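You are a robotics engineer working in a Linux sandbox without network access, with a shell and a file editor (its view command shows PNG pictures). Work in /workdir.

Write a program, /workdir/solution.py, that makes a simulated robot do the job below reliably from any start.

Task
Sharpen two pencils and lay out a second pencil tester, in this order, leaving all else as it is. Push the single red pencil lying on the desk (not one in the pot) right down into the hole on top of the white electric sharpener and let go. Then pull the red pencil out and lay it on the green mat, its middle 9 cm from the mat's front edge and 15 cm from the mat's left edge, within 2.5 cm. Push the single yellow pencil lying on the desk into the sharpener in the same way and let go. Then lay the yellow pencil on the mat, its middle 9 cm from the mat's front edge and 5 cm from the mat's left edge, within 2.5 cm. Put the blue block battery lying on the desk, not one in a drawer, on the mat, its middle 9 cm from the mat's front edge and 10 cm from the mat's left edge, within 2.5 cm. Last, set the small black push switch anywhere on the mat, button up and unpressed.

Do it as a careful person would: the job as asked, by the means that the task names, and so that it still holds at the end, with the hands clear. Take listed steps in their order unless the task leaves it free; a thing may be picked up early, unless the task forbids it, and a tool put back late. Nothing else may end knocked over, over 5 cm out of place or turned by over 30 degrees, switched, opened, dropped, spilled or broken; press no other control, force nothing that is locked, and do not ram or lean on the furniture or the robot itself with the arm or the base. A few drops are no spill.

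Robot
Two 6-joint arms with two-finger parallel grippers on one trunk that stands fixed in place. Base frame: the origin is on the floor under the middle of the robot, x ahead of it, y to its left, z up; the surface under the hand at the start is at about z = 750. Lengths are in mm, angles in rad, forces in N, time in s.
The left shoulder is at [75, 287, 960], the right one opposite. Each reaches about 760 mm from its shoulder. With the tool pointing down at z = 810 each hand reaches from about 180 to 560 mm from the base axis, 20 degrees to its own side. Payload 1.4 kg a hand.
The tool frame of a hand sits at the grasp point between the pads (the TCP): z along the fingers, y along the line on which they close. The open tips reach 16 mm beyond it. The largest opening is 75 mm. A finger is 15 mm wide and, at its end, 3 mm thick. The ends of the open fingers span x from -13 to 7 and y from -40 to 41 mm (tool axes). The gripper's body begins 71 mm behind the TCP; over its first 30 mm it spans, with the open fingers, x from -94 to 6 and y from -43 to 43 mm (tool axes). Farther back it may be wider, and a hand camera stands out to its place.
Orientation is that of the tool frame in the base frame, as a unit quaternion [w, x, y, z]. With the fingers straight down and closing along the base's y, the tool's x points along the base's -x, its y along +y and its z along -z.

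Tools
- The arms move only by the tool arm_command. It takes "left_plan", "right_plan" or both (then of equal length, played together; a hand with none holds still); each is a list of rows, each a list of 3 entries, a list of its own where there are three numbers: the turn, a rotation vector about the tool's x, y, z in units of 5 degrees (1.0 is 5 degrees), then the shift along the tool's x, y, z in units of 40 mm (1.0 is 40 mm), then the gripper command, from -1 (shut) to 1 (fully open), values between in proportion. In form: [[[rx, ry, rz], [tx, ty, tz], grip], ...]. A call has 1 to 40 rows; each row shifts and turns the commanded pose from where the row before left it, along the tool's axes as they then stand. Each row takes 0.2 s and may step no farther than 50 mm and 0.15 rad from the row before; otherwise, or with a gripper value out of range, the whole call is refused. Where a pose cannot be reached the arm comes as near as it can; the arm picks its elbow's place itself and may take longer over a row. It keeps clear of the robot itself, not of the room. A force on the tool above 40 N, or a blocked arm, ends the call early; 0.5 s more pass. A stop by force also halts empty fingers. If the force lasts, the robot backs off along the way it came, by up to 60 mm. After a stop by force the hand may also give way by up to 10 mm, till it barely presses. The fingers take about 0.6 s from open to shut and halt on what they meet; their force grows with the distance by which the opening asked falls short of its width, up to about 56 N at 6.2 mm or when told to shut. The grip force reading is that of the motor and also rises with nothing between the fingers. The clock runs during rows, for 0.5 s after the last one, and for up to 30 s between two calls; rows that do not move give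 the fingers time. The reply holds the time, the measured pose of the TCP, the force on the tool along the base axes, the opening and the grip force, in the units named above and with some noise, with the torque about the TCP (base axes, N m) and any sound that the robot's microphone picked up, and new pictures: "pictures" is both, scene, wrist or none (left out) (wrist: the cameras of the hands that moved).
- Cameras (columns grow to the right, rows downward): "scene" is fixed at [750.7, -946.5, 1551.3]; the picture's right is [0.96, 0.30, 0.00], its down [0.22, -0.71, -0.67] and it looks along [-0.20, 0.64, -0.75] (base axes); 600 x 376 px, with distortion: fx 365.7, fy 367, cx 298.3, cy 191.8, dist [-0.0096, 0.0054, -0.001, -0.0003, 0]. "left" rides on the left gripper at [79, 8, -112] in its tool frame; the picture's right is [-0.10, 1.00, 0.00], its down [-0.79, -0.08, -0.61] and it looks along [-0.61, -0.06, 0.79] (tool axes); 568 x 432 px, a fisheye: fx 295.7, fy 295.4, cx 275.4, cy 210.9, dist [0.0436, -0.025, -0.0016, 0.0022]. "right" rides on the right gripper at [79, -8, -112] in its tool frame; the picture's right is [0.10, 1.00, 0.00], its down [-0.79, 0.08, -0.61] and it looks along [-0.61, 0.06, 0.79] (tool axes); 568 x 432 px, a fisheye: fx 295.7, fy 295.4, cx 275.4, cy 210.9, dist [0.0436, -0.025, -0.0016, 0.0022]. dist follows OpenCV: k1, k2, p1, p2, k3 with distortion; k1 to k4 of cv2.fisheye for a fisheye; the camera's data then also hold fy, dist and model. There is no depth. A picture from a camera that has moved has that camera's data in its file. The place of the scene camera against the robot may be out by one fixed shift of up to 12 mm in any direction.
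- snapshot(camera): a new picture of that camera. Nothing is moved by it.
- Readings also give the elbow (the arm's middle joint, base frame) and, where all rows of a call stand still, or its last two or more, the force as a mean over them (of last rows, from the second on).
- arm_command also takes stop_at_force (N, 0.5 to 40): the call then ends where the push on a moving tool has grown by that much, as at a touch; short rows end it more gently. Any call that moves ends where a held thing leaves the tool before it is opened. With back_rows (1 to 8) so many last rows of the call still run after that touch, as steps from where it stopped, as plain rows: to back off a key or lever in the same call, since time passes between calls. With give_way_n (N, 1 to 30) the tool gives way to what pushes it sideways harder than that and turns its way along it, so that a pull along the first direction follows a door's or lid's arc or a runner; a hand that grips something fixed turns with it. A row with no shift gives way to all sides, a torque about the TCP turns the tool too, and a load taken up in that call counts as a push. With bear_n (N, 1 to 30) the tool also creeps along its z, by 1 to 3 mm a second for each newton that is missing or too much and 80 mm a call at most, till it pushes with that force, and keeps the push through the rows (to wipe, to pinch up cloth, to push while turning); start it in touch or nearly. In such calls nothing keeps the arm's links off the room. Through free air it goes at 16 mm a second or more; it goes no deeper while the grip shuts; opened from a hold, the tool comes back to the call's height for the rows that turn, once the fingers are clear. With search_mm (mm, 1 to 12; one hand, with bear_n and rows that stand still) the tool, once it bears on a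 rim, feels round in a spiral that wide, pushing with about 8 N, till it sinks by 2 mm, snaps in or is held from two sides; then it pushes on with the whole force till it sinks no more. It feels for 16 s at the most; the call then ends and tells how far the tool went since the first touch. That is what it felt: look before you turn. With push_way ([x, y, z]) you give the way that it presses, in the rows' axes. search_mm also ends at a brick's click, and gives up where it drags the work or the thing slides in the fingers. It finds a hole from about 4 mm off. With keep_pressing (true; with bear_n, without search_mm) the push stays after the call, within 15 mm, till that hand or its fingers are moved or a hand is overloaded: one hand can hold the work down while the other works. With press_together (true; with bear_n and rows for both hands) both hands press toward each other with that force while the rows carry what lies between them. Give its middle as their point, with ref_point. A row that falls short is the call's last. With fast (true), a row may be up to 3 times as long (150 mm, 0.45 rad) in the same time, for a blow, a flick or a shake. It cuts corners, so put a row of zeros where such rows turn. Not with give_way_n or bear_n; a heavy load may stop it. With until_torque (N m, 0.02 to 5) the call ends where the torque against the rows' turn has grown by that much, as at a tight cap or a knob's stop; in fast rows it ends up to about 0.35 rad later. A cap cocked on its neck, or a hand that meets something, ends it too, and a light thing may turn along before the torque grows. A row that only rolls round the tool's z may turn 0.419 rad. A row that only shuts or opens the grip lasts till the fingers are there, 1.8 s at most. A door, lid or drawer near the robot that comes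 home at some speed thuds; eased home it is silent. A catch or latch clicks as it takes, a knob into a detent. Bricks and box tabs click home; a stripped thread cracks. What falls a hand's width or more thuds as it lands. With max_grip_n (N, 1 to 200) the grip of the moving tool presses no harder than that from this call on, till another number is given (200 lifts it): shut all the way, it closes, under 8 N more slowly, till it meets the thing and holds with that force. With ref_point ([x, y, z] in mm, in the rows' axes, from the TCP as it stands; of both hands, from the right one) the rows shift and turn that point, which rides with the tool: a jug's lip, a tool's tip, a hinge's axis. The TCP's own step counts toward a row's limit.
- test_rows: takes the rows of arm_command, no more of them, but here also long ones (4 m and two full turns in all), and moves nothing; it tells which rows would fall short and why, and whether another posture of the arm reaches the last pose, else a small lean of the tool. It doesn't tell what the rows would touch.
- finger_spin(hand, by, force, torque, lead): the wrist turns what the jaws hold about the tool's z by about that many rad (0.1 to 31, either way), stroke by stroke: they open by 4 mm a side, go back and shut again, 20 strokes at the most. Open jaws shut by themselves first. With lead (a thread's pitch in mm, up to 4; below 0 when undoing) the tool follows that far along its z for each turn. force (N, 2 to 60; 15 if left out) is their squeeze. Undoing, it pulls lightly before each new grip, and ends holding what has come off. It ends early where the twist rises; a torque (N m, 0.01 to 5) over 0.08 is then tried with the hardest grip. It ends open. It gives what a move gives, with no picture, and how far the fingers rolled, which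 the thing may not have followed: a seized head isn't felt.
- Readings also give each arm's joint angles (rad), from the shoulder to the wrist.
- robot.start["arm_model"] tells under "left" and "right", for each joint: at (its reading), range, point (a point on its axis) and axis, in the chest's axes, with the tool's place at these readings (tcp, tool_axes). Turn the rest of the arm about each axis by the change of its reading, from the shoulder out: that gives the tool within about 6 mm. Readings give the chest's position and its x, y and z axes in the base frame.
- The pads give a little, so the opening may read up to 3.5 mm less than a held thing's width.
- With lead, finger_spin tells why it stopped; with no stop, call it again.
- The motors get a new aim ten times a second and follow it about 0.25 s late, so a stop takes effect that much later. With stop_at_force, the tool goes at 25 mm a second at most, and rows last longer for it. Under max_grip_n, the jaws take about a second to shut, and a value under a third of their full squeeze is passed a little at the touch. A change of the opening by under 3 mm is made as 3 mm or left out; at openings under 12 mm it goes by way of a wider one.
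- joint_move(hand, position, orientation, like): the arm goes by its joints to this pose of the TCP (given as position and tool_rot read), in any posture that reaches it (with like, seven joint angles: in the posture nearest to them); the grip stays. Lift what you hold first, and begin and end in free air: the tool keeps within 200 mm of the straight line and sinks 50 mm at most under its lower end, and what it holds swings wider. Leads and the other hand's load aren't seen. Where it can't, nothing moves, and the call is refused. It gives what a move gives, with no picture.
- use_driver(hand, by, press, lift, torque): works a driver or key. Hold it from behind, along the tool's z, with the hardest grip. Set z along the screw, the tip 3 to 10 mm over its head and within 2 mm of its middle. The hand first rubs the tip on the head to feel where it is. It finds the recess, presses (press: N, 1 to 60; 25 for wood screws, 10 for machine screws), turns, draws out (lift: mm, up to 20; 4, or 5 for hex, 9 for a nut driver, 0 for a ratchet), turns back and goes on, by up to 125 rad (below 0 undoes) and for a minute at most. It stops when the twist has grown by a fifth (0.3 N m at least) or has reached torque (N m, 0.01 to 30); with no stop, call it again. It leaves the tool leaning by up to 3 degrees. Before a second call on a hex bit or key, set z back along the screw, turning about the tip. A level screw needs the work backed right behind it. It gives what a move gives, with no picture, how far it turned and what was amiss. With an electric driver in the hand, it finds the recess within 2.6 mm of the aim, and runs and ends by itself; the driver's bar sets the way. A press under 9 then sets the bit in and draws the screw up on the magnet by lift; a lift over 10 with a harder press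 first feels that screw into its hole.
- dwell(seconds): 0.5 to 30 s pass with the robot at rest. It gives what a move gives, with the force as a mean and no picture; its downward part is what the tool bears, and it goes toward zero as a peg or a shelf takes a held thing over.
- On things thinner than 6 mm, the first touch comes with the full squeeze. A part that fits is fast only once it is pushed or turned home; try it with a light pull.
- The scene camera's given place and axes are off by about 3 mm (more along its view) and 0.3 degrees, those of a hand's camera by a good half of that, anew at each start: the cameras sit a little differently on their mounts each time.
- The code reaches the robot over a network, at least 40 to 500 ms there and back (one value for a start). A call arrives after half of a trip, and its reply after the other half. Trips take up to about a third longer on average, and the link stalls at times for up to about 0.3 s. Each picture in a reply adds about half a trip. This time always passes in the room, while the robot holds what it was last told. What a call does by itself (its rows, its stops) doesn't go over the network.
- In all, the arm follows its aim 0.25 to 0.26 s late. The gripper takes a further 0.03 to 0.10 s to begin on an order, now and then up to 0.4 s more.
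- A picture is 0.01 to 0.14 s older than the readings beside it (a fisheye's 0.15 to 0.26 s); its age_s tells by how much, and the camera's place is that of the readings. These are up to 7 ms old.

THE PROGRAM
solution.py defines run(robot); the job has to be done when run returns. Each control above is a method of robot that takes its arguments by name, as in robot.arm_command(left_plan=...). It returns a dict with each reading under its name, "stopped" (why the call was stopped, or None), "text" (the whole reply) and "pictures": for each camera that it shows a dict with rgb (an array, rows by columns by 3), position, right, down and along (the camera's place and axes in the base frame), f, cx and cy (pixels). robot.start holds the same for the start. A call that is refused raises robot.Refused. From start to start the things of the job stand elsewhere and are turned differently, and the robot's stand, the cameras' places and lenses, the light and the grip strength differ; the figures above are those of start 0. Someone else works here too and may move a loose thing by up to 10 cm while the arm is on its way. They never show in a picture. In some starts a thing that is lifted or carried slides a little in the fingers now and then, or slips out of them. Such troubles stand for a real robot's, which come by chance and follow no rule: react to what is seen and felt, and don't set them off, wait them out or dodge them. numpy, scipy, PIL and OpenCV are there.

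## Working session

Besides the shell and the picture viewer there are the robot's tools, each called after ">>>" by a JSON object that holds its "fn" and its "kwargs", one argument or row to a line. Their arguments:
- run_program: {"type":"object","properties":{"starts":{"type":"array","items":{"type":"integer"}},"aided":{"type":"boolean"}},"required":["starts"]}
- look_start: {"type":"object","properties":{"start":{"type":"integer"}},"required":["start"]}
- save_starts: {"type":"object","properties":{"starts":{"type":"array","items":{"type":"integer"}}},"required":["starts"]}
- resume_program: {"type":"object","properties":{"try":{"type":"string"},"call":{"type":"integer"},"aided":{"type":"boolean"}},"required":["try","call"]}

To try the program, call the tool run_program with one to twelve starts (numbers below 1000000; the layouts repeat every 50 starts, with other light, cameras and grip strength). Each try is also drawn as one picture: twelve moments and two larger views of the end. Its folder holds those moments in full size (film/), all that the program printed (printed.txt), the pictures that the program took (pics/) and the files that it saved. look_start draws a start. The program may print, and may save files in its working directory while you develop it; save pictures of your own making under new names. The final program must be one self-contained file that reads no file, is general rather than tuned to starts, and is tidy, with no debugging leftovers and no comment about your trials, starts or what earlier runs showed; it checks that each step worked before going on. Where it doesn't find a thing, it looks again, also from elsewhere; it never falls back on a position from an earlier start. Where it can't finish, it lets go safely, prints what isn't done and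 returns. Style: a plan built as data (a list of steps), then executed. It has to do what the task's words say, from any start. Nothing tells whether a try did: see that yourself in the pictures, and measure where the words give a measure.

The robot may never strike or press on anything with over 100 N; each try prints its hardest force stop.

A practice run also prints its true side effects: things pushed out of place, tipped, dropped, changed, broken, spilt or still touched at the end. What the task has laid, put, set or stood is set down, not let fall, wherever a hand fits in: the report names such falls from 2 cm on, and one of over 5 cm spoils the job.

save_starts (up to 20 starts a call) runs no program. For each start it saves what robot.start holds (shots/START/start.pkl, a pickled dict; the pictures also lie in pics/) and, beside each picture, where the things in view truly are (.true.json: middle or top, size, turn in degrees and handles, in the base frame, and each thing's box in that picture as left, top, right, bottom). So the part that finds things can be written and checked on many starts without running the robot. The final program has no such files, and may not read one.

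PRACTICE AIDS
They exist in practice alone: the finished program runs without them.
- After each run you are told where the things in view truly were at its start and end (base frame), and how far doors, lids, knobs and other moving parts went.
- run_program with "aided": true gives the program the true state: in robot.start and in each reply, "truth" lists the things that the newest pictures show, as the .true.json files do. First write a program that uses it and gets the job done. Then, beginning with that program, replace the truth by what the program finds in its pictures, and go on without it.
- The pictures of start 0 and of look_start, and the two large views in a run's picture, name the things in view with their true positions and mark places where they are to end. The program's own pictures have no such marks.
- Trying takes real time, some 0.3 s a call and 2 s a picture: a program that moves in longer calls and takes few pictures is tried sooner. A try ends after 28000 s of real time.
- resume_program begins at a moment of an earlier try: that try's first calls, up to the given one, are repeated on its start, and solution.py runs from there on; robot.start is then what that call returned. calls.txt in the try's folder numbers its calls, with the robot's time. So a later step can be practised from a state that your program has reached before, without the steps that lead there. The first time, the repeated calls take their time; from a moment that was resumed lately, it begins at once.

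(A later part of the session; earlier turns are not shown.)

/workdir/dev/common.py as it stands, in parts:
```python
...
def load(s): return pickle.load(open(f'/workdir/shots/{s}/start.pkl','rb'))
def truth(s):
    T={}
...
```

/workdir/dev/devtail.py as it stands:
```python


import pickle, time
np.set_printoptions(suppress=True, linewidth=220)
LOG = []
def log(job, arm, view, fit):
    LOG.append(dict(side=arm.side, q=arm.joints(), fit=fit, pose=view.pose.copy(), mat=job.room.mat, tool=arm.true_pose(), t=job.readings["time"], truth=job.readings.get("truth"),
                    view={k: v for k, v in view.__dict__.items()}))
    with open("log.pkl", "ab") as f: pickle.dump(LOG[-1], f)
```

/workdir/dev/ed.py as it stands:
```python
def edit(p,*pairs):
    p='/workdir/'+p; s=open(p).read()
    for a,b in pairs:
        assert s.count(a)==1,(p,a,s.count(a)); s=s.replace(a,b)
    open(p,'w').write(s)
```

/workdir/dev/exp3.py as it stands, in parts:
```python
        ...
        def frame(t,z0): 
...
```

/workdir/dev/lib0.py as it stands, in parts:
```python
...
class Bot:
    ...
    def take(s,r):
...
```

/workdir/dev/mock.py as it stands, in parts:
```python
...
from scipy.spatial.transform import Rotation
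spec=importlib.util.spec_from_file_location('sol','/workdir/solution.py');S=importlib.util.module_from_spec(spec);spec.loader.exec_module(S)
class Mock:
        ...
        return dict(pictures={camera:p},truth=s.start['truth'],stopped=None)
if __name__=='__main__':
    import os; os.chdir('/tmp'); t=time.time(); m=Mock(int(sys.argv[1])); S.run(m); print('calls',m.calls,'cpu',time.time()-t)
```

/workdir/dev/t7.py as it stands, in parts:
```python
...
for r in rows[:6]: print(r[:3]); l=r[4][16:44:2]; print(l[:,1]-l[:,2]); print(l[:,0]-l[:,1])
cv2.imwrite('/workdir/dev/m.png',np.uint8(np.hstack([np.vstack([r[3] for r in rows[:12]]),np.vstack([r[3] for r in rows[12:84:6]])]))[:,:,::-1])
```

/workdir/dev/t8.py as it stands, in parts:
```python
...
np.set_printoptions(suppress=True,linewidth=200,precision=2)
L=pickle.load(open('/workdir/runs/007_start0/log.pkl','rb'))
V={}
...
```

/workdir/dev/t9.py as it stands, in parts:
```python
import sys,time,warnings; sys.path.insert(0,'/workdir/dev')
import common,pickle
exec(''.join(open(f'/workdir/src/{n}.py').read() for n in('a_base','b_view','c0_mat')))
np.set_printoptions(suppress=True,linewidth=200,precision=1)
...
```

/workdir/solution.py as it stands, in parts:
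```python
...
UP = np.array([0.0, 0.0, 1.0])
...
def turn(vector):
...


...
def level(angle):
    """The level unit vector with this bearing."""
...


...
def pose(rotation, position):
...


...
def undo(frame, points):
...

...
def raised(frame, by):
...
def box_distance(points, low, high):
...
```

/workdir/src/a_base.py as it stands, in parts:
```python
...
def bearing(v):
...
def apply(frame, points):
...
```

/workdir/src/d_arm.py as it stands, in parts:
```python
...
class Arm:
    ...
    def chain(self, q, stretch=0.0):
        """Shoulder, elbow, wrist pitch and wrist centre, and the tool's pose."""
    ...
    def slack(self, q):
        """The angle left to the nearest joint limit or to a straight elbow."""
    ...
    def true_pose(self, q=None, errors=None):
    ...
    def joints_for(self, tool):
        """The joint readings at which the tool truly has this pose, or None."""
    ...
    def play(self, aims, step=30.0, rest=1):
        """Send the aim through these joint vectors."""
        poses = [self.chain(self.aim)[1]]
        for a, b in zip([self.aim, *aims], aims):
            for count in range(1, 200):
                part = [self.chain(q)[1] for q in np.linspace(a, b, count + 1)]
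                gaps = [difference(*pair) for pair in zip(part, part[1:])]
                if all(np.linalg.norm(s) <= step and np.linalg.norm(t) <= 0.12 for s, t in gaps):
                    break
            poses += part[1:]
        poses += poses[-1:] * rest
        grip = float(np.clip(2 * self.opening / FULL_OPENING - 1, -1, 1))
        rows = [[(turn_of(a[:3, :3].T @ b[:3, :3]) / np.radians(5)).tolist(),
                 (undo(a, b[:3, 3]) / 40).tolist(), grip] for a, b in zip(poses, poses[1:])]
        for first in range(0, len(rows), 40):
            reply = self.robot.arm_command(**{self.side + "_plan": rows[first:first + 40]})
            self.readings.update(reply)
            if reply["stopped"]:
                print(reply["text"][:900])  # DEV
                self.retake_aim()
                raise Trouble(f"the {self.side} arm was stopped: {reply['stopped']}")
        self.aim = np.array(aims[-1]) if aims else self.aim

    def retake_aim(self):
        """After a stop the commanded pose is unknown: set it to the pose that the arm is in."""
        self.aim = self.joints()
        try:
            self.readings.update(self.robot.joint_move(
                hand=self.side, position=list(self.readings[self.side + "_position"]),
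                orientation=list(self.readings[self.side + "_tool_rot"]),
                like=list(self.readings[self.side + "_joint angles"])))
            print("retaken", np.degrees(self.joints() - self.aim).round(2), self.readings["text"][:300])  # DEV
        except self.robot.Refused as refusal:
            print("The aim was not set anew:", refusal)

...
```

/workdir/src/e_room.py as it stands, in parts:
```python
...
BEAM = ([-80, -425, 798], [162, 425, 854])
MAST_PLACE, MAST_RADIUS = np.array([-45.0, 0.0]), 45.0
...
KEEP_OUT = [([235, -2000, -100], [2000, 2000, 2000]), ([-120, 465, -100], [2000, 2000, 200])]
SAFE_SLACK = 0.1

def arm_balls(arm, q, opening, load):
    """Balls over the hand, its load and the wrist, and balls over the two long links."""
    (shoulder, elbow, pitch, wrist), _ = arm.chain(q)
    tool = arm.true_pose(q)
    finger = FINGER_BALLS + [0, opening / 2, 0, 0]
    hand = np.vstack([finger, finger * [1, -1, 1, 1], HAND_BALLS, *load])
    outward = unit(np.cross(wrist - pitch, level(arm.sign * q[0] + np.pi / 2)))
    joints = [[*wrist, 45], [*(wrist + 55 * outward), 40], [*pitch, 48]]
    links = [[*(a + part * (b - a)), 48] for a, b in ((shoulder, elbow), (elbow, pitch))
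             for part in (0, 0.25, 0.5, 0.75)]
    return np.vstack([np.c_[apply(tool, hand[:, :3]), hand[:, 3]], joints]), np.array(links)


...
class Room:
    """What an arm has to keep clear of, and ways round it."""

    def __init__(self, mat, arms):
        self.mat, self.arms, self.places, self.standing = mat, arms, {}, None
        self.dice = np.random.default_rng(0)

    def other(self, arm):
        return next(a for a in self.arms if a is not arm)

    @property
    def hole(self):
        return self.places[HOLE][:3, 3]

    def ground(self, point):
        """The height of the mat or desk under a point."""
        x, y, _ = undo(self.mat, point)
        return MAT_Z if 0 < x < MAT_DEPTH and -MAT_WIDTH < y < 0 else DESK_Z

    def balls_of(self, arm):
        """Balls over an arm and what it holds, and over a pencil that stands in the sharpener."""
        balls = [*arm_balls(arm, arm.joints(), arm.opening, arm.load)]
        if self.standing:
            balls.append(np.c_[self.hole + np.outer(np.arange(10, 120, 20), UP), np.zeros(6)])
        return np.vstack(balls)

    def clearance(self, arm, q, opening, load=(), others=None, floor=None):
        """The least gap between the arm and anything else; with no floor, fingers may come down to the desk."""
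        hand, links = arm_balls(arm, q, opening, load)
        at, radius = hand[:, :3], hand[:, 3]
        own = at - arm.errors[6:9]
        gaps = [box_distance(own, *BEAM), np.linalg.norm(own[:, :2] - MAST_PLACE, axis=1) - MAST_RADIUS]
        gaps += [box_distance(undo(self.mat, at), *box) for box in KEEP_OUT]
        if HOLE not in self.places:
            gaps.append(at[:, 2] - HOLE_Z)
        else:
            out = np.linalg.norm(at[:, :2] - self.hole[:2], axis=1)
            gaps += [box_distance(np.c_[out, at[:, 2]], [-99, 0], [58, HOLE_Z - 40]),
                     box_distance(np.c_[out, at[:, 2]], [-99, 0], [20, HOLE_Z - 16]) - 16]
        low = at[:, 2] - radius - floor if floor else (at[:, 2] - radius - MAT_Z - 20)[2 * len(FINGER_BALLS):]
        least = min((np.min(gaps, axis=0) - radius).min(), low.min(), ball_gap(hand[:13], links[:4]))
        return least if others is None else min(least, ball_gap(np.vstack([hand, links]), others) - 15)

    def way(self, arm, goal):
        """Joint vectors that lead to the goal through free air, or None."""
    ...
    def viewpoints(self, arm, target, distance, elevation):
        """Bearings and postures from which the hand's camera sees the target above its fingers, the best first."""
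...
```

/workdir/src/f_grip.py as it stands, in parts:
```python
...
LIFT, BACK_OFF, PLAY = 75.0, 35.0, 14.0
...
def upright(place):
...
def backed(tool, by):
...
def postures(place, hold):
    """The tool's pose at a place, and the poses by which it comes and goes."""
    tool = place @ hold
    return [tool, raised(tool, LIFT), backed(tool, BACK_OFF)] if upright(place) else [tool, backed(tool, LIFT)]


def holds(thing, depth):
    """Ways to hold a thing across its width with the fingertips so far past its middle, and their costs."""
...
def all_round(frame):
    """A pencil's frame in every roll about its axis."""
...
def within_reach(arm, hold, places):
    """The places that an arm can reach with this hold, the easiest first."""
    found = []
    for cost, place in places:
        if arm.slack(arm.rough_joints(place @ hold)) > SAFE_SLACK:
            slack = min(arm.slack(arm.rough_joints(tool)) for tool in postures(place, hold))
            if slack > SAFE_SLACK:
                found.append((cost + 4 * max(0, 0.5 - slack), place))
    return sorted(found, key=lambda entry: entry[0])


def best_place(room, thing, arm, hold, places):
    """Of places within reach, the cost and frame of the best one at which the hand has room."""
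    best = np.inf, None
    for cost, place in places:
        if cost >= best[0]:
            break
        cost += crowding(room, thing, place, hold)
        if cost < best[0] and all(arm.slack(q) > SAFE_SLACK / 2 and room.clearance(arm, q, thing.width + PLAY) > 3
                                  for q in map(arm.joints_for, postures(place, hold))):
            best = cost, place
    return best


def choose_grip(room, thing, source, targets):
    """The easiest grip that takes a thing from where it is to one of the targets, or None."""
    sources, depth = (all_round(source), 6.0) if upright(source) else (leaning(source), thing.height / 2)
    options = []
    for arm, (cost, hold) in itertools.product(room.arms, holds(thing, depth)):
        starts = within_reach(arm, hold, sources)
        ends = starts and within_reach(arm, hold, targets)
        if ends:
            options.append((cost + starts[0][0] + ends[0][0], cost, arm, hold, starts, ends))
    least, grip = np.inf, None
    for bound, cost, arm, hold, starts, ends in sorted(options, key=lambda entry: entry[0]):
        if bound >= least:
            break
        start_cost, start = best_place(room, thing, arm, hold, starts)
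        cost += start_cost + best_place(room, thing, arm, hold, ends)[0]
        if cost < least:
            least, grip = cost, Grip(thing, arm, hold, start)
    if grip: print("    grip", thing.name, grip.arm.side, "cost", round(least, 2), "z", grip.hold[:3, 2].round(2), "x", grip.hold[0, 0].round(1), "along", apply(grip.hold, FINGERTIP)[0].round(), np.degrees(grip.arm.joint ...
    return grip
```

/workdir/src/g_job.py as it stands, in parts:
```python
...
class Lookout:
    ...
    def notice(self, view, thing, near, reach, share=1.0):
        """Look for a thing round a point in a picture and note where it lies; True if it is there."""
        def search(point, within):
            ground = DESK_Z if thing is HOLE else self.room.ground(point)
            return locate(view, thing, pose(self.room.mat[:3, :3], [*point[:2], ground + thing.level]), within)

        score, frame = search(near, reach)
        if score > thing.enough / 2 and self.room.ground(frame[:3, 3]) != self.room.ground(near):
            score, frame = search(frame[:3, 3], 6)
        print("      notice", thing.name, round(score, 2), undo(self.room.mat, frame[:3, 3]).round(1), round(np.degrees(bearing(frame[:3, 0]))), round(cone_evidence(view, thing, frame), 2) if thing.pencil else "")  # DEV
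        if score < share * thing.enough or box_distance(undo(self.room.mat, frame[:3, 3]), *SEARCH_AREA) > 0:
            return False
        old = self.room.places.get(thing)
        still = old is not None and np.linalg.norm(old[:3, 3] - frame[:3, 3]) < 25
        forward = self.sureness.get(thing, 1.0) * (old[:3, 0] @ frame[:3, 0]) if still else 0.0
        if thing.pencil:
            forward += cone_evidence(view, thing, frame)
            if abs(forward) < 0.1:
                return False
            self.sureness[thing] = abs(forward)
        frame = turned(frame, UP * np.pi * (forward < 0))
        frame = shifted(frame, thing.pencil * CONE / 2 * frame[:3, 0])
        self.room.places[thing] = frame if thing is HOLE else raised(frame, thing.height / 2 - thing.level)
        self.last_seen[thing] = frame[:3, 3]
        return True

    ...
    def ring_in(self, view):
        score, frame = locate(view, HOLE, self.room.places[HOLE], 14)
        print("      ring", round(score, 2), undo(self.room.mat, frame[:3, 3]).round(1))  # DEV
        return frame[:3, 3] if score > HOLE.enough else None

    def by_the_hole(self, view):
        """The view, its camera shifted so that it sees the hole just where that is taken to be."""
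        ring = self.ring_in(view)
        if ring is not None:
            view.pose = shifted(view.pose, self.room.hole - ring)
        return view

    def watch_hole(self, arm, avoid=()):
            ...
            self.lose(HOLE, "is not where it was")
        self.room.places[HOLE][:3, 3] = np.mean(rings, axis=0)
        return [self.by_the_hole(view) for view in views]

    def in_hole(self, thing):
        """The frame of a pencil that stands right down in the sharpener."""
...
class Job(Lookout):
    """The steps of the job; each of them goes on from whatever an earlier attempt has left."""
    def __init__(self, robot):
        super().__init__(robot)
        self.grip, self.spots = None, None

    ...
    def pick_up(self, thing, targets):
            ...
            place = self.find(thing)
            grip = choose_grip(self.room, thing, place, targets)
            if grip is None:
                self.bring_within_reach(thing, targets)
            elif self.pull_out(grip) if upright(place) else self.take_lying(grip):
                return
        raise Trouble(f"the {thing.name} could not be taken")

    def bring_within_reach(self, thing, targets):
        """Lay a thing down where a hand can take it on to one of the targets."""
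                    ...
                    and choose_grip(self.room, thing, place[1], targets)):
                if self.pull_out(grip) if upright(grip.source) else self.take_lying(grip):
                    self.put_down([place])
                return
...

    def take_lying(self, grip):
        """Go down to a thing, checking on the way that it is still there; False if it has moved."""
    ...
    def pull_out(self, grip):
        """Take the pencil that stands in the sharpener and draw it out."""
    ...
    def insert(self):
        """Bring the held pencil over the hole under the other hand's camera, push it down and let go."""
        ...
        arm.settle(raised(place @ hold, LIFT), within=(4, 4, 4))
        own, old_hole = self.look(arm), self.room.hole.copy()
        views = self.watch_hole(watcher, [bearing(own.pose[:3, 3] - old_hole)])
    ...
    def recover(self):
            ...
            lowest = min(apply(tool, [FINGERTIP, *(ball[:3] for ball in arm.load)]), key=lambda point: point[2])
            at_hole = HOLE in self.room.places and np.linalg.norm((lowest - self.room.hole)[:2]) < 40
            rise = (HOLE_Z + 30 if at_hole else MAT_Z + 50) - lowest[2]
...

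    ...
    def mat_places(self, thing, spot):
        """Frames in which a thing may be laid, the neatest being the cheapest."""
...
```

>>> {"fn": "resume_program", "kwargs": {
  "try": "008_start0",
  "call": 18,
  "aided": true
}}

```text
start 0: the program ran to its end; ended at 61 s after 9 calls; force stops 0; side effects: none; picture: runs/009_start0/film.png
truly, at the start (base frame, mm): blunt pencil middle [349.0, -32.0, 753.0], turned 0.0 degrees; sharpener hole top [490.0, 170.0, 810.0], turned -90.0 degrees; craft mat middle [666.0, -300.0, 751.0], turned -90.0 degrees; blunt pencil middle [310.0, 4.0, 753.0], turned 180.0 degrees; block battery middle [374.0, -100.0, 759.0], turned -90.0 degrees; push switch middle [307.0, -82.0, 753.0], turned -83.0 degrees; electric pencil sharpener middle [490.0, 170.0, 798.0], turned -90.0 degrees; shavings drawer middle [475.0, 170.0, 764.0], slid to 0.0 (shut 0.0, open 48.0); beech block middle [403.0, 311.0, 754.0], turned -103.0 degrees; acrylic bar middle [437.0, 294.0, 752.0], turned -88.0 degrees; glued pencil middle [627.0, -218.0, 762.0], turned 9.0 degrees; glued pencil middle [631.0, -252.0, 762.0], turned 9.0 degrees; release card middle [501.0, -480.0, 753.0], turned -87.0 degrees; steel bar middle [471.0, 318.0, 752.0], turned -96.0 degrees; taped battery middle [644.0, -232.0, 762.0], turned -81.0 degrees; copper strip middle [505.0, 300.0, 751.0], turned -81.0 degrees
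truly, at the end (base frame, mm): blunt pencil middle [349.0, -32.0, 753.0], turned 0.0 degrees; sharpener hole top [490.0, 170.0, 810.0], turned -90.0 degrees; craft mat middle [666.0, -300.0, 751.0], turned -90.0 degrees; blunt pencil middle [310.0, 4.0, 753.0], turned 180.0 degrees; block battery middle [374.0, -100.0, 759.0], turned -90.0 degrees; push switch middle [307.0, -82.0, 753.0], turned -83.0 degrees; electric pencil sharpener middle [490.0, 170.0, 798.0], turned -90.0 degrees; shavings drawer middle [475.0, 170.0, 764.0], slid to 0.0 (shut 0.0, open 48.0); beech block middle [403.0, 311.0, 754.0], turned -103.0 degrees; acrylic bar middle [437.0, 294.0, 752.0], turned -88.0 degrees; steel bar middle [471.0, 318.0, 752.0], turned -96.0 degrees; copper strip middle [505.0, 300.0, 751.0], turned -81.0 degrees; release card middle [501.0, -480.0, 753.0], turned -87.0 degrees; glass test dish middle [445.0, 420.0, 765.0], turned -90.0 degrees; sharpener cord middle [658.0, 177.0, 763.0]; brass wool tin middle [420.0, -625.0, 766.0], turned -90.0 degrees
truly, parts that move: shavings drawer slides from 0 (shut) to 48 (open) mm: 0 at the start, 0 to 0 on the way, 0 at the end; tester button slides from 0 (shut) to 2 (open) mm: -0 at the start, -0 to -0 on the way, -0 at the end
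ures']) left hand would fall short: row 1, 2, 3, 4, 5 (row 1: the arm would meet the robot's body; short by 10.0 mm and 0.0 rad; another posture of the arm reaches the last pose)
zero None time: 53.2 | left_position: [301.9, -32.2, 812.5] | left_tool_rot: [0.266, -0.012, 0.964, -0.006] | left_wrist_force: [-3.0, 1.4, 0.8] | left_mean force: [-1.63, 1.69, 0.82] | left_gripper_width: 21.4 | left_finger_force: 0.0 | left_joint angles: [1.038, 0.522, 0.0, 1.88, 0.442, 2.025, 0.995]
in 40 None time: 54.0 | left_position: [301.9, -32.2, 812.5] | left_tool_rot: [0.266, -0.012, 0.964, -0.006] | left_wrist_force: [-1.6, 1.3, 1.1] | left_gripper_width: 21.4 | left_finger_force: 0.2 | left_joint angles: [1.038, 0.522, 0.0, 1.88, 0.442, 2.025, 0.995] | left hand out of reach, approached as far as the arm can: row 1 (row 1: the arm would meet the robot's body; short by 10.0 mm and 0.0 rad)
out 40 None time: 55.4 | left_position: [281.1, -28.3, 838.2] | left_tool_rot: [0.259, -0.008, 0.966, 0.0] | left_wrist_force: [0.7, -1.3, -2.1] | left_gripper_width: 21.4 | left_finger_force: 0.0 | left_joint angles: [1.079, 0.443, 0.0, 1.876, 0.559, 2.03, 1.033]
jm time: 56.5 | left_position: [298.3, 100.8, 945.2] | left_tool_rot: [-0.004, -0.002, 1.0, 0.006] | left_wrist_force: [-0.9, 0.5, -1.4] | left_gripper_width: 21.4 | left_finger_force: 0.1 | left_joint angles: [0.616, 0.3, 0.0, 1.618, 1.237, 1.574, 0.62]
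zero None time: 57.2 | left_position: [298.8, 101.3, 945.7] | left_tool_rot: [-0.004, -0.003, 1.0, 0.006] | left_wrist_force: [-1.4, 0.9, -2.0] | left_mean force: [-1.18, 0.94, -2.15] | left_gripper_width: 21.4 | left_finger_force: 0.1 | left_joint angles: [0.614, 0.3, 0.0, 1.616, 1.239, 1.576, 0.62]
x+100 None time: 58.8 | left_position: [398.7, 102.1, 951.9] | left_tool_rot: [0.004, -0.004, 1.0, 0.002] | left_wrist_force: [-5.0, 1.5, -1.4] | left_gripper_width: 21.4 | left_finger_force: 0.0 | left_joint angles: [0.48, 0.641, 0.0, 1.087, 1.408, 1.578, 0.487]
jm same time: 59.5 | left_position: [398.8, 101.9, 952.2] | left_tool_rot: [0.005, -0.004, 1.0, 0.002] | left_wrist_force: [-0.6, -0.5, 0.2] | left_gripper_width: 21.4 | left_finger_force: 0.1 | left_joint angles: [0.48, 0.641, 0.0, 1.087, 1.407, 1.578, 0.487]
x-100 None time: 61.1 | left_position: [300.1, 102.2, 949.6] | left_tool_rot: [0.001, -0.002, 1.0, 0.003] | left_wrist_force: [6.7, -2.3, 0.7] | left_gripper_width: 21.4 | left_finger_force: 0.0 | left_joint angles: [0.611, 0.29, 0.0, 1.611, 1.243, 1.576, 0.614]
```

```bash
cd /workdir; python3 - <<'EOF'
import sys; sys.path.insert(0,'/workdir/dev')
from ed import edit
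edit('src/d_arm.py',('''            if reply["stopped"]:
''','''            if reply["stopped"] or "out of reach" in reply["text"]:
'''),('''was stopped: {reply['stopped']}")''','''was stopped: {reply['stopped'] or 'out of reach'}")'''),
('print(reply["text"][:900])','print([l for l in reply["text"].split("\\n") if not l.startswith(("left_", "right_", "chest"))], [k for k in reply if not k.startswith(("left_", "right_", "chest"))])'),
(''', self.readings["text"][:300])''',')'))
edit('src/e_room.py',('''def arm_balls(arm, q, opening, load):''','''def arm_balls(arm, q, opening, load, errors):'''),
('''    (shoulder, elbow, pitch, wrist), _ = arm.chain(q)
    tool = arm.true_pose(q)
''','''    shoulder, elbow, pitch, wrist = arm.chain(q + errors[:6])[0] + errors[6:9]
    tool = arm.true_pose(q, errors)
'''),
('arm.opening, arm.load)]','arm.opening, arm.load, arm.errors)]'),
('''        hand, links = arm_balls(arm, q, opening, load)
        at, radius = hand[:, :3], hand[:, 3]
        own = at - arm.errors[6:9]
        gaps = [box_distance(own, *BEAM), np.linalg.norm(own[:, :2] - MAST_PLACE, axis=1) - MAST_RADIUS]
        gaps += [box_distance(undo(self.mat, at), *box) for box in KEEP_OUT]
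''','''        hand, links = arm_balls(arm, q, opening, load, arm.errors)
        at, radius = hand[:, :3], hand[:, 3]
        gaps = [box_distance(undo(self.mat, at), *box) for box in KEEP_OUT]
        # The robot guards its body by its readings, so the hand has to clear it by those as well.
        for own in (at - arm.errors[6:9], arm_balls(arm, q, opening, load, 0 * arm.errors)[0][:, :3]):
            gaps += [box_distance(own, *BEAM), np.linalg.norm(own[:, :2] - MAST_PLACE, axis=1) - MAST_RADIUS]
'''))
edit('src/f_grip.py',('''    return [tool, raised(tool, LIFT), backed(tool, BACK_OFF)] if upright(place) else [tool, backed(tool, LIFT)]
''','''    if upright(place):
        return [tool, raised(tool, LIFT), backed(tool, BACK_OFF), raised(tool, LIFT / 2)]
    return [backed(tool, part * LIFT) for part in (0, 1, 1 / 3, 2 / 3)]
'''),
('''for tool in postures(place, hold))
            if slack''','''for tool in postures(place, hold)[:3])
            if slack'''),
('''        if cost < best[0] and all(arm.slack(q) > SAFE_SLACK / 2 and room.clearance(arm, q, thing.width + PLAY) > 3
                                  for q in map(arm.joints_for, postures(place, hold))):
            best = cost, place
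''','''        joints = [arm.joints_for(tool) for tool in postures(place, hold)] if cost < best[0] else [None]
        if min(map(arm.slack, joints)) > SAFE_SLACK / 2:
            gap = min(room.clearance(arm, q, thing.width + PLAY) for q in joints)
            cost += 0.15 * max(0, 18 - gap)
            if gap > 3 and cost < best[0]:
                best = cost, place
'''),
('''def choose_grip(room, thing, source, targets):
    """The easiest grip that takes a thing from where it is to one of the targets, or None."""''','''def choose_grip(room, thing, source, targets, failed=()):
    """The easiest grip that takes a thing from where it is to one of the targets, or None."""'''),
('''        starts = within_reach(arm, hold, sources)
''','''        cost += sum(0.7 for old in failed if old.arm is arm and np.allclose(old.hold, hold))
        starts = within_reach(arm, hold, sources)
'''))
edit('src/g_job.py',('self.grip, self.spots = None, None','self.grip, self.spots, self.tried = None, None, []'),
('''            grip = choose_grip(self.room, thing, place, targets)
            if grip is None:
                self.bring_within_reach(thing, targets)
            elif self.pull_out(grip) if upright(place) else self.take_lying(grip):
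                return
''','''            grip = choose_grip(self.room, thing, place, targets, self.tried)
            if grip is None:
                self.bring_within_reach(thing, targets)
            elif self.take(grip):
                return
'''),
('''                if self.pull_out(grip) if upright(grip.source) else self.take_lying(grip):
''','''                if self.take(grip):
'''),
('''    def take_lying(self, grip):''','''    def take(self, grip):
        """Carry out a grip; one that ends in trouble stays noted, so that another is preferred next."""
        self.tried.append(grip)
        taken = self.pull_out(grip) if upright(grip.source) else self.take_lying(grip)
        self.tried.pop()
        return taken

    def take_lying(self, grip):'''))
EOF
cat >> dev/devtail.py <<'EOF'
import builtins
def dprint(*a):
    with open("dev.txt", "a") as f: builtins.print(*a, file=f)
def print(*a):
    dprint(*a)
    if not str(a[0]).startswith("Done"): builtins.print(*a)
EOF
cat > dev/build.py <<'EOF'
import sys
parts=[open(f'/workdir/src/{n}.py').read().strip('\n') for n in('a_base','b_view','c0_mat','c1_find','d_arm','e_room','f_grip','g_job')]
s='\n\n\n'.join(parts)+'\n'
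if 'final' in sys.argv: s=''.join(l for l in s.splitlines(True) if not l.rstrip().endswith('# DEV'))
else: s=''.join(l.replace('print(','dprint(') if l.rstrip().endswith('# DEV') else l for l in s.splitlines(True))+open('/workdir/dev/devtail.py').read()
open('/workdir/solution.py' if len(sys.argv)<3 else sys.argv[2],'w').write(s)
EOF
cat > dev/t10.py <<'EOF'
import sys,time; sys.path.insert(0,'/workdir/dev')
import common,pickle,os
os.system('python3 /workdir/dev/build.py final /tmp/sol%d.py'%os.getpid()); exec(open('/tmp/sol%d.py'%os.getpid()).read())
np.set_printoptions(suppress=True,linewidth=250,precision=2)
class R: pass
rng=np.random.default_rng(int(sys.argv[1])); move=float(sys.argv[2])
for s in (map(int,sys.argv[3:]) if len(sys.argv)>3 else range(50)):
    r=R();r.start=common.load(s);T=common.truth(s);J=Job(r)
    for a in J.arms: a.errors[:6]=rng.normal(size=6)*.035; a.errors[6:9]=rng.normal(size=3)*4
    a=np.radians(T['mat']['yaw']+90); M=pose(turn(UP*a),np.r_[T['mat']['centre'][:2],753]-225*level(a)+300*level(a+np.pi/2))
    J.room=room=Room(M,J.arms);room.places[HOLE]=pose(np.eye(3),np.r_[T['hole']['top'][:2],847.])
    TH=dict(red=RED,yellow=YELLOW,battery=BATTERY,switch=SWITCH)
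    for k,th in TH.items(): room.places[th]=pose(turn(UP*(np.radians(T[k]['yaw']+(90 if k=='battery' else 0))+rng.normal()*move/200)),np.r_[T[k]['centre'][:2],750+th.height/2]+level(rng.random()*6.3)*move*rng.random())
    t=time.time();o=[];J.spots=[(40,-200),(40,-100),(40,-260),(200,-100)];J.grip=True
    for th,g in((RED,(90,150)),(YELLOW,(90,50)),(BATTERY,(90,100)),(SWITCH,None)):
        tg=J.mat_places(th,g)
        for src,dst in([(room.places[th],all_round(J.in_hole(th))),(J.in_hole(th),tg)] if th.pencil else [(room.places[th],tg)]):
            G=choose_grip(room,th,src,dst)
            if G is None: o.append('NONE(%s %s)'%(th.name[:3],src[:2,3].round())); continue
            c,p=best_place(room,th,G.arm,G.hold,within_reach(G.arm,G.hold,dst)); c0=best_place(room,th,G.arm,G.hold,within_reach(G.arm,G.hold,[(0,G.source)]))[0]
            o.append('%s%+.0f/%+.0f %.1f %.1f'%(G.arm.side[0],np.sign(G.hold[0,0]),np.degrees(np.arcsin(G.hold[0,2])),c0,c))
        if G: room.places[th]=p
    print(s,M[:2,3].round(),' | '.join(o),'%.0fs'%(time.time()-t),flush=True)
EOF
python3 dev/build.py; python3 dev/t10.py 1 0 0 2 9 36 16 20 25 35 38 40 7
```

```text
0 [441.   0.] l-1/+24 0.0 0.3 | l-1/+32 0.5 2.5 | r+1/-0 0.1 0.0 | l-1/+32 0.3 0.0 | r-1/+16 0.0 0.0 | r+1/-8 0.0 0.0 5s
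2 [ 524. -100.] r+1/+8 0.0 0.0 | r+1/+8 0.0 2.5 | r+1/-0 0.0 0.0 | r+1/+16 0.0 1.6 | r-1/+8 0.0 0.1 | r-1/+0 0.0 0.0 7s
9 [347. 347.] l-1/+16 0.0 0.8 | l-1/+32 0.0 0.0 | l+1/+16 0.0 0.8 | l-1/+32 0.0 0.0 | l-1/+8 0.0 0.0 | l-1/-8 0.5 0.7 5s
36 [541. 100.] l-1/+24 0.0 0.5 | l-1/+32 1.0 4.4 | l+1/-0 0.5 0.6 | l-1/+32 1.0 0.4 | r-1/+32 0.0 3.1 | r+1/-24 0.0 0.0 3s
16 [441.   0.] l-1/+8 0.8 1.5 | l-1/+32 0.2 2.0 | r+1/-0 0.5 0.0 | l-1/+32 0.2 0.0 | r-1/+16 0.0 0.0 | l-1/+8 1.7 3.4 7s
20 [441.  50.] l-1/+16 0.0 1.2 | l-1/+32 0.4 1.2 | l+1/+8 0.0 0.2 | l-1/+24 0.5 0.0 | r-1/+24 0.0 0.0 | NONE(pus [212.  16.]) 4s
25 [441.   0.] l-1/+24 0.0 0.2 | l-1/+32 0.4 2.3 | r+1/-0 0.3 0.0 | l-1/+32 0.4 0.0 | r-1/+16 0.0 0.0 | l-1/+32 1.3 0.4 4s
35 [491.  50.] l-1/+24 0.0 0.5 | l-1/+32 0.9 2.3 | l+1/+8 1.4 0.1 | l-1/+32 0.7 0.1 | r-1/+32 0.0 0.0 | r+1/+8 0.0 2.1 4s
38 [441. -50.] l-1/+8 0.3 1.5 | r+1/-0 1.6 4.7 | r+1/-0 0.7 0.2 | l-1/+32 0.0 1.7 | r-1/+16 0.0 0.0 | r+1/-0 1.6 0.4 5s
40 [441. -50.] l-1/+16 0.0 1.1 | r+1/-0 1.6 4.9 | r+1/-0 0.4 0.2 | l-1/+32 0.7 1.1 | r-1/+16 0.0 0.0 | r+1/-0 0.3 0.5 4s
7 [491. -50.] l-1/+24 0.0 0.4 | NONE(red [540. 120.]) | r+1/-0 0.9 0.0 | l-1/+32 1.1 2.7 | r-1/+24 0.0 0.0 | r+1/+8 0.0 1.9 3s
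```

>>> {"fn": "run_program", "kwargs": {
  "starts": [0],
  "aided": true
}}

```text
start 0: the program ran to its end; ended at 236 s after 69 calls; force stops 0; side effects: blunt pencil is still touched; picture: runs/010_start0/film.png
truly, at the start (base frame, mm): blunt pencil middle [349.0, -32.0, 753.0], turned 0.0 degrees; sharpener hole top [490.0, 170.0, 810.0], turned -90.0 degrees; craft mat middle [666.0, -300.0, 751.0], turned -90.0 degrees; blunt pencil middle [310.0, 4.0, 753.0], turned 180.0 degrees; block battery middle [374.0, -100.0, 759.0], turned -90.0 degrees; push switch middle [307.0, -82.0, 753.0], turned -83.0 degrees; electric pencil sharpener middle [490.0, 170.0, 798.0], turned -90.0 degrees; shavings drawer middle [475.0, 170.0, 764.0], slid to 0.0 (shut 0.0, open 48.0); beech block middle [403.0, 311.0, 754.0], turned -103.0 degrees; acrylic bar middle [437.0, 294.0, 752.0], turned -88.0 degrees; glued pencil middle [627.0, -218.0, 762.0], turned 9.0 degrees; glued pencil middle [631.0, -252.0, 762.0], turned 9.0 degrees; release card middle [501.0, -480.0, 753.0], turned -87.0 degrees; steel bar middle [471.0, 318.0, 752.0], turned -96.0 degrees; taped battery middle [644.0, -232.0, 762.0], turned -81.0 degrees; copper strip middle [505.0, 300.0, 751.0], turned -81.0 degrees
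truly, at the end (base frame, mm): blunt pencil middle [490.0, 169.0, 953.0], turned -101.0 degrees; sharpener hole top [490.0, 170.0, 810.0], turned -90.0 degrees; craft mat middle [666.0, -300.0, 751.0], turned -90.0 degrees; blunt pencil middle [310.0, 4.0, 753.0], turned 180.0 degrees; block battery middle [374.0, -100.0, 759.0], turned -90.0 degrees; push switch middle [307.0, -82.0, 753.0], turned -83.0 degrees; electric pencil sharpener middle [490.0, 170.0, 798.0], turned -90.0 degrees; shavings drawer middle [475.0, 170.0, 764.0], slid to 0.0 (shut 0.0, open 48.0); acrylic bar middle [437.0, 294.0, 752.0], turned -88.0 degrees; copper strip middle [505.0, 300.0, 751.0], turned -81.0 degrees; steel bar middle [471.0, 318.0, 752.0], turned -96.0 degrees; sharpener cord middle [658.0, 177.0, 763.0]; beech block middle [403.0, 311.0, 754.0], turned -103.0 degrees; block battery middle [700.0, 85.0, 774.0], turned -105.0 degrees; glass test dish middle [445.0, 420.0, 765.0], turned -90.0 degrees; battery meter middle [650.0, 400.0, 762.0], turned -90.0 degrees
truly, parts that move: shavings drawer slides from 0 (shut) to 48 (open) mm: 0 at the start, 0 to 0 on the way, 0 at the end; push switch button slides from 0 (shut) to 2 (open) mm: -0 at the start, -0 to -0 on the way, -0 at the end
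Trouble: the sharpener's hole is not where it was
Trouble: the sharpener's hole is not where it was
Trouble: the sharpener's hole is not where it was
Trouble: the sharpener's hole is not where it was
Trouble: the sharpener's hole is not where it was
Trouble: the sharpener's hole is not where it was
Trouble: the sharpener's hole is not where it was
Trouble: the sharpener's hole is not where it was
Not done: push the red pencil into the sharpener; lay the red pencil on the mat; push the yellow pencil into the sharpener; lay the yellow pencil on the mat; put the battery on the mat; set the push switch on the mat; check the layout
Trouble: the red pencil has to be taken anew
Trouble: the red pencil has to be taken anew
Trouble: the red pencil has to be taken anew
Not done: take the hands clear
```

```bash
cd /workdir; sed -n 20,60p runs/010_start0/dev.txt | cut -c1-200
cat > dev/pics.py <<'EOF'
import sys,pickle,cv2,numpy as np,glob
def read(run):
    run=glob.glob('/workdir/runs/%03d_*'%int(run))[0]; L=[]
    with open(run+'/log.pkl','rb') as f:
        while True:
            try: L.append(pickle.load(f))
            except EOFError: return L
if __name__=='__main__':
    L=read(sys.argv[1]); ims=[]
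    for i in [int(a) for a in sys.argv[2:]] or range(len(L)):
        im=L[i]['view']['rgb'].copy(); im=cv2.resize(im,(568,432)) if im.shape[0]!=432 else im
        cv2.putText(im,f"{i} {L[i]['side']}",(5,20),0,.7,(255,255,0),2); ims.append(im)
    n=2 if len(ims) in(2,4) else 1 if len(ims)==1 else 3
    while len(ims)%n: ims.append(ims[0]*0)
    cv2.imwrite('/workdir/dev/m.png',np.vstack([np.hstack(ims[i:i+n]) for i in range(0,len(ims),n)])[:,:,::-1])
EOF
```

```text
Done: look over the desk
    grip red pencil left cost 1.5 z [ 0.41  0.   -0.91] x -0.9 along 1.0 [ 52.  42.  97.  26. 108.  52.]
      look 8 left 49 [-0.1  1.2 -0. ] [ 0.2  0.1 -0.1] [0.5 0.6 0.6]
      notice red pencil 0.94 [-97.1 -32.4   0.5] 0 0.22
      notice push switch 0.9 [-133.6  -82.4    0. ] -82 
      notice yellow pencil 0.95 [-117.6    3.6    0.5] 0 0.0
      notice block battery 1.0 [ -67.6 -100.4   14. ] 0 
      look 9 left 53 [ 0.5 -0.3 -1.3] [-0.2 -0.3 -0.2] [0.7 1.  0.6]
      notice red pencil 0.93 [-96.6 -31.9   0.5] 0 0.28
      press 3 [-1.5  2.1  1.2] [-4.4, 4.3, 4.4]
      press 6 [-1.5  1.9  0.7] [-3.0, 1.6, 8.7]
      shut 6.5 56.2
      look 10 left 67 [ 0.1  1.1 -0.3] [-0.4 -0.  -0.1] [0.9 0.9 1.2]
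Trouble: the sharpener's hole is not where it was
      look 11 right 80 [-0.1  0.5 -0. ] [ 0.1 -0.1  0. ] [2.7 1.9 1.7]
      notice sharpener's hole 0.92 [ 49.4 170.5  94. ] 0 
      look 12 left 92 [ 1.3  1.9 -0.4] [-0.1  0.3  0.2] [0.9 0.9 1.1]
Trouble: the sharpener's hole is not where it was
      look 13 right 104 [-0.   0.6 -0.1] [0.1 0.  0.1] [2.7 1.9 1.7]
      notice sharpener's hole 0.92 [ 49.9 170.   94. ] 0 
      look 14 left 115 [ 0.7  1.3 -0.4] [-0.3 -0.  -0.1] [0.9 1.  1.1]
Trouble: the sharpener's hole is not where it was
      look 15 right 128 [-0.1  0.5 -0. ] [ 0.  -0.1 -0.1] [2.7 1.9 1.7]
      notice sharpener's hole 0.92 [ 49.4 170.5  94. ] 0 
      look 16 left 140 [ 0.3  1.1 -0.8] [-0.2 -0.   0.1] [0.8 0.9 1.1]
Trouble: the sharpener's hole is not where it was
      look 17 right 152 [-0.2  0.3 -0.2] [ 0.1 -0.1  0. ] [2.7 1.9 1.7]
      notice sharpener's hole 0.92 [ 49.4 170.5  94. ] 0 
      look 18 left 164 [ 0.7  1.3 -0.4] [-0.3  0.   0.1] [0.8 0.9 1.1]
Trouble: the sharpener's hole is not where it was
      look 19 right 177 [-0.3  0.2  0.1] [0.1 0.  0.1] [2.7 1.9 1.7]
      notice sharpener's hole 0.91 [ 49.9 170.5  94. ] 0 
      look 20 left 188 [ 0.9  1.1 -0.8] [-0.2  0.1  0.1] [0.9 0.9 1.1]
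Trouble: the sharpener's hole is not where it was
      look 21 right 201 [0.1 0.3 0.2] [ 0.1  0.  -0. ] [2.7 1.9 1.7]
      notice sharpener's hole 0.92 [ 49.9 170.5  94. ] 0 
      look 22 left 212 [ 0.6  1.2 -0.8] [-0.3 -0.  -0. ] [0.9 1.  1.1]
Trouble: the sharpener's hole is not where it was
      look 23 right 225 [ 0.1  0.6 -0.1] [ 0.1 -0.   0.1] [2.7 1.9 1.7]
      notice sharpener's hole 0.92 [ 49.4 170.   94. ] 0 
      look 24 left 236 [ 0.4  2.2 -0.1] [-0.2  0.1 -0. ] [0.8 0.9 1.1]
```

```bash
cd /workdir; python3 - <<'EOF'
import sys; sys.path.insert(0,'/workdir/dev')
from ed import edit
edit('src/e_room.py',('''    @property
    def hole(self):
        return self.places[HOLE][:3, 3]

''',''),('self.mat, self.arms, self.places, self.standing = mat, arms, {}, None','self.mat, self.arms, self.places = mat, arms, {}\n        self.hole = self.standing = None'),
('if HOLE not in self.places:','if self.hole is None:'))
edit('src/g_job.py',('''        self.room.places[thing] = frame if thing is HOLE else raised(frame, thing.height / 2 - thing.level)
''','''        self.room.places[thing] = raised(frame, thing.height / 2 - thing.level)
        if thing is HOLE:
            self.room.hole = frame[:3, 3]
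'''),('locate(view, HOLE, self.room.places[HOLE], 14)','locate(view, HOLE, pose(np.eye(3), self.room.hole), 14)'),
('self.room.places[HOLE][:3, 3] = np.mean','self.room.hole = np.mean'),
('at_hole = HOLE in self.room.places and','at_hole = self.room.hole is not None and'),
('self.room.hole.copy()','self.room.hole'))
EOF
sed -i 's/room.places\[HOLE\]=pose(np.eye(3),np.r_\[T\[.hole.\]\[.top.\]\[:2\],847.\])/room.hole=np.r_[T["hole"]["top"][:2],847.]/' dev/t10.py
cat > dev/t11.py <<'EOF'
import sys,time; sys.path.insert(0,'/workdir/dev')
import common,pickle,os,pics
os.system('python3 /workdir/dev/build.py final /tmp/sol.py'); exec(open('/tmp/sol.py').read())
np.set_printoptions(suppress=True,linewidth=250,precision=2)
class R: pass
r=R();r.start=common.load(0);J=Job(r);L=pics.read(10);e=L[10]
J.room=room=Room(e['mat'],J.arms);room.hole=apply(e['mat'],[49,170,94]);Lf,Rt=J.arms
Lf.joints=lambda:e['q'];Rt.joints=lambda:Rt.home;Lf.opening=0
print(np.degrees(e['q']),e['tool'],room.hole)
others=room.balls_of(Lf);print(others)
for side,q in itertools.islice(room.viewpoints(Rt,room.hole+30*UP,200,36),10): print(np.degrees(side),np.degrees(q),room.way(Rt,q) is not None)
print(np.degrees(bearing(e['pose'][:3,3]-room.hole)))
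EOF
python3 dev/t11.py
```

```text
[ 40.    39.12  88.86  54.08 155.05 -86.47] [[  0.26   0.77   0.58 484.86]
 [  0.32  -0.64   0.7  170.93]
 [  0.91   0.    -0.41 958.92]
 [  0.     0.     0.     1.  ]] [492. 176. 847.]
[[ 489.71  171.09  953.45    7.  ]
 [ 476.57  148.27  956.81   17.  ]
 [ 456.87  120.39  959.46   27.  ]
 [ 486.58  173.58  953.37    7.  ]
 [ 467.18  155.74  956.57   17.  ]
 [ 444.36  130.35  959.14   27.  ]
 [ 438.27   73.49  927.05   26.  ]
 [ 403.85  100.88  926.18   26.  ]
 [ 446.62   85.59  977.57   26.  ]
 [ 412.2   112.98  976.69   26.  ]
 [ 400.67   62.95  970.     42.  ]
 [ 424.39   95.13 1044.05   12.  ]
 [ 435.89  110.84 1083.51   24.  ]
 [ 377.05   33.88  987.41   45.  ]
 [ 419.16   -1.45  985.43   40.  ]
 [ 379.09   32.17 1061.44   48.  ]
 [  75.21  287.16  960.1    48.  ]
 [ 107.1   260.39 1011.31   48.  ]
 [ 139.    233.63 1062.52   48.  ]
 [ 170.9   206.86 1113.72   48.  ]
 [ 202.8   180.1  1164.93   48.  ]
 [ 246.87  143.12 1139.06   48.  ]
 [ 290.95  106.14 1113.19   48.  ]
 [ 335.02   69.15 1087.31   48.  ]]
195.0 [ 69.82  62.88  64.9   10.89 148.49 -97.44] False
-125.85381797028445
```

```bash
cd /workdir; cat > dev/t11.py <<'EOF'
import sys,time; sys.path.insert(0,'/workdir/dev')
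import common,pickle,os,pics
os.system('python3 /workdir/dev/build.py final /tmp/sol.py'); exec(open('/tmp/sol.py').read())
np.set_printoptions(suppress=True,linewidth=250,precision=2)
class R: pass
r=R();r.start=common.load(7);J=Job(r);M=pose(np.eye(3),[491,-50,753])
J.room=room=Room(M,J.arms);room.hole=apply(M,[49,170,94]);Lf,Rt=J.arms
print(np.degrees(Rt.range),np.degrees(Rt.bend),Rt.links,Rt.tool)
J.grip=True
tg=J.mat_places(RED,(90,150))
for c,h in holds(RED,6):
    if c>0.6: continue
    w=within_reach(Rt,h,tg);s=within_reach(Rt,h,all_round(J.in_hole(RED)))
    print(round(c,2),h[0,0].round(1),h[0,2].round(2),apply(h,FINGERTIP)[0].round(),'lay',w and (round(w[0][0],2),np.degrees(Rt.joints_for(w[0][1]@h)).round(),round(room.clearance(Rt,Rt.joints_for(w[0][1]@h),21))),'hole',s and (round(s[0][0],2),np.degrees(Rt.joints_for(s[0][1]@h)).round(),round(room.clearance(Rt,Rt.joints_for(s[0][1]@h),21))))
EOF
python3 dev/t11.py
```

```text
[[-148.  173.]
 [ -88.  118.]
 [   2.  175.]
 [ -88.   88.]
 [   2.  178.]
 [-118.  118.]] 13.75320898477695 [264.03 252.25  74.03] [ 43.98   0.04 166.32]
0.56 -1.0 -0.28 -11.0 lay [] hole []
0.28 -1.0 -0.14 -11.0 lay [] hole []
0.0 -1.0 0.0 -11.0 lay (np.float64(7.51), array([ 5., 73., 39., 62., 78., 28.]), 38) hole []
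0.28 -1.0 0.14 -11.0 lay (np.float64(2.25), array([ 8., 73., 38., 60., 84.,  9.]), 44) hole []
0.56 -1.0 0.28 -11.0 lay (np.float64(0.0), array([11., 61., 60., 43., 93., 11.]), 55) hole []
0.56 1.0 -0.28 -11.0 lay (np.float64(0.74), array([11., 69., 46., 50., 93., 10.]), 50) hole []
0.28 1.0 -0.14 -11.0 lay (np.float64(4.9), array([ 5., 70., 44., 52., 82., 29.]), 41) hole (np.float64(1.2), array([ 26.,  71.,  72., -70.,  28.,  16.]), -9)
0.0 1.0 -0.0 -11.0 lay [] hole (0.0, array([ 29.,  59.,  85., -54.,  39.,   0.]), 9)
0.28 1.0 0.14 -11.0 lay [] hole (0.0, array([ 29.,  54.,  83., -35.,  40., -10.]), 29)
0.56 1.0 0.28 -11.0 lay [] hole (0.0, array([ 30.,  52.,  77., -15.,  43., -18.]), 38)
0.52 -1.0 -0.14 1.0 lay [] hole []
0.24 -1.0 0.0 1.0 lay [] hole []
0.52 -1.0 0.14 1.0 lay (np.float64(3.94), array([ 6., 71., 42., 55., 80., 20.]), 42) hole []
0.52 1.0 -0.14 1.0 lay (np.float64(3.69), array([ 8., 75., 34., 62., 86., 21.]), 39) hole (np.float64(1.27), array([ 26.,  73.,  71., -71.,  28.,  16.]), -21)
0.24 1.0 -0.0 1.0 lay [] hole (0.0, array([ 54.,  62.,  83., -54., 144.,  -0.]), -3)
0.52 1.0 0.14 1.0 lay [] hole (0.0, array([ 29.,  56.,  83., -36.,  40., -10.]), 17)
0.58 -1.0 -0.14 -26.0 lay [] hole []
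0.3 -1.0 0.0 -26.0 lay (np.float64(5.09), array([ 6., 70., 44., 59., 78., 29.]), 38) hole []
0.58 -1.0 0.14 -26.0 lay (np.float64(0.89), array([11., 68., 47., 57., 92., 11.]), 54) hole []
0.58 1.0 -0.14 -26.0 lay (np.float64(7.26), array([ 5., 73., 38., 55., 81., 29.]), 35) hole (np.float64(1.11), array([ 26.,  69.,  73., -69.,  28.,  16.]), 6)
0.3 1.0 -0.0 -26.0 lay [] hole (0.0, array([ 29.,  57.,  85., -52.,  39.,   0.]), 24)
0.58 1.0 0.14 -26.0 lay [] hole (0.0, array([ 29.,  53.,  82., -32.,  40., -10.]), 44)
```

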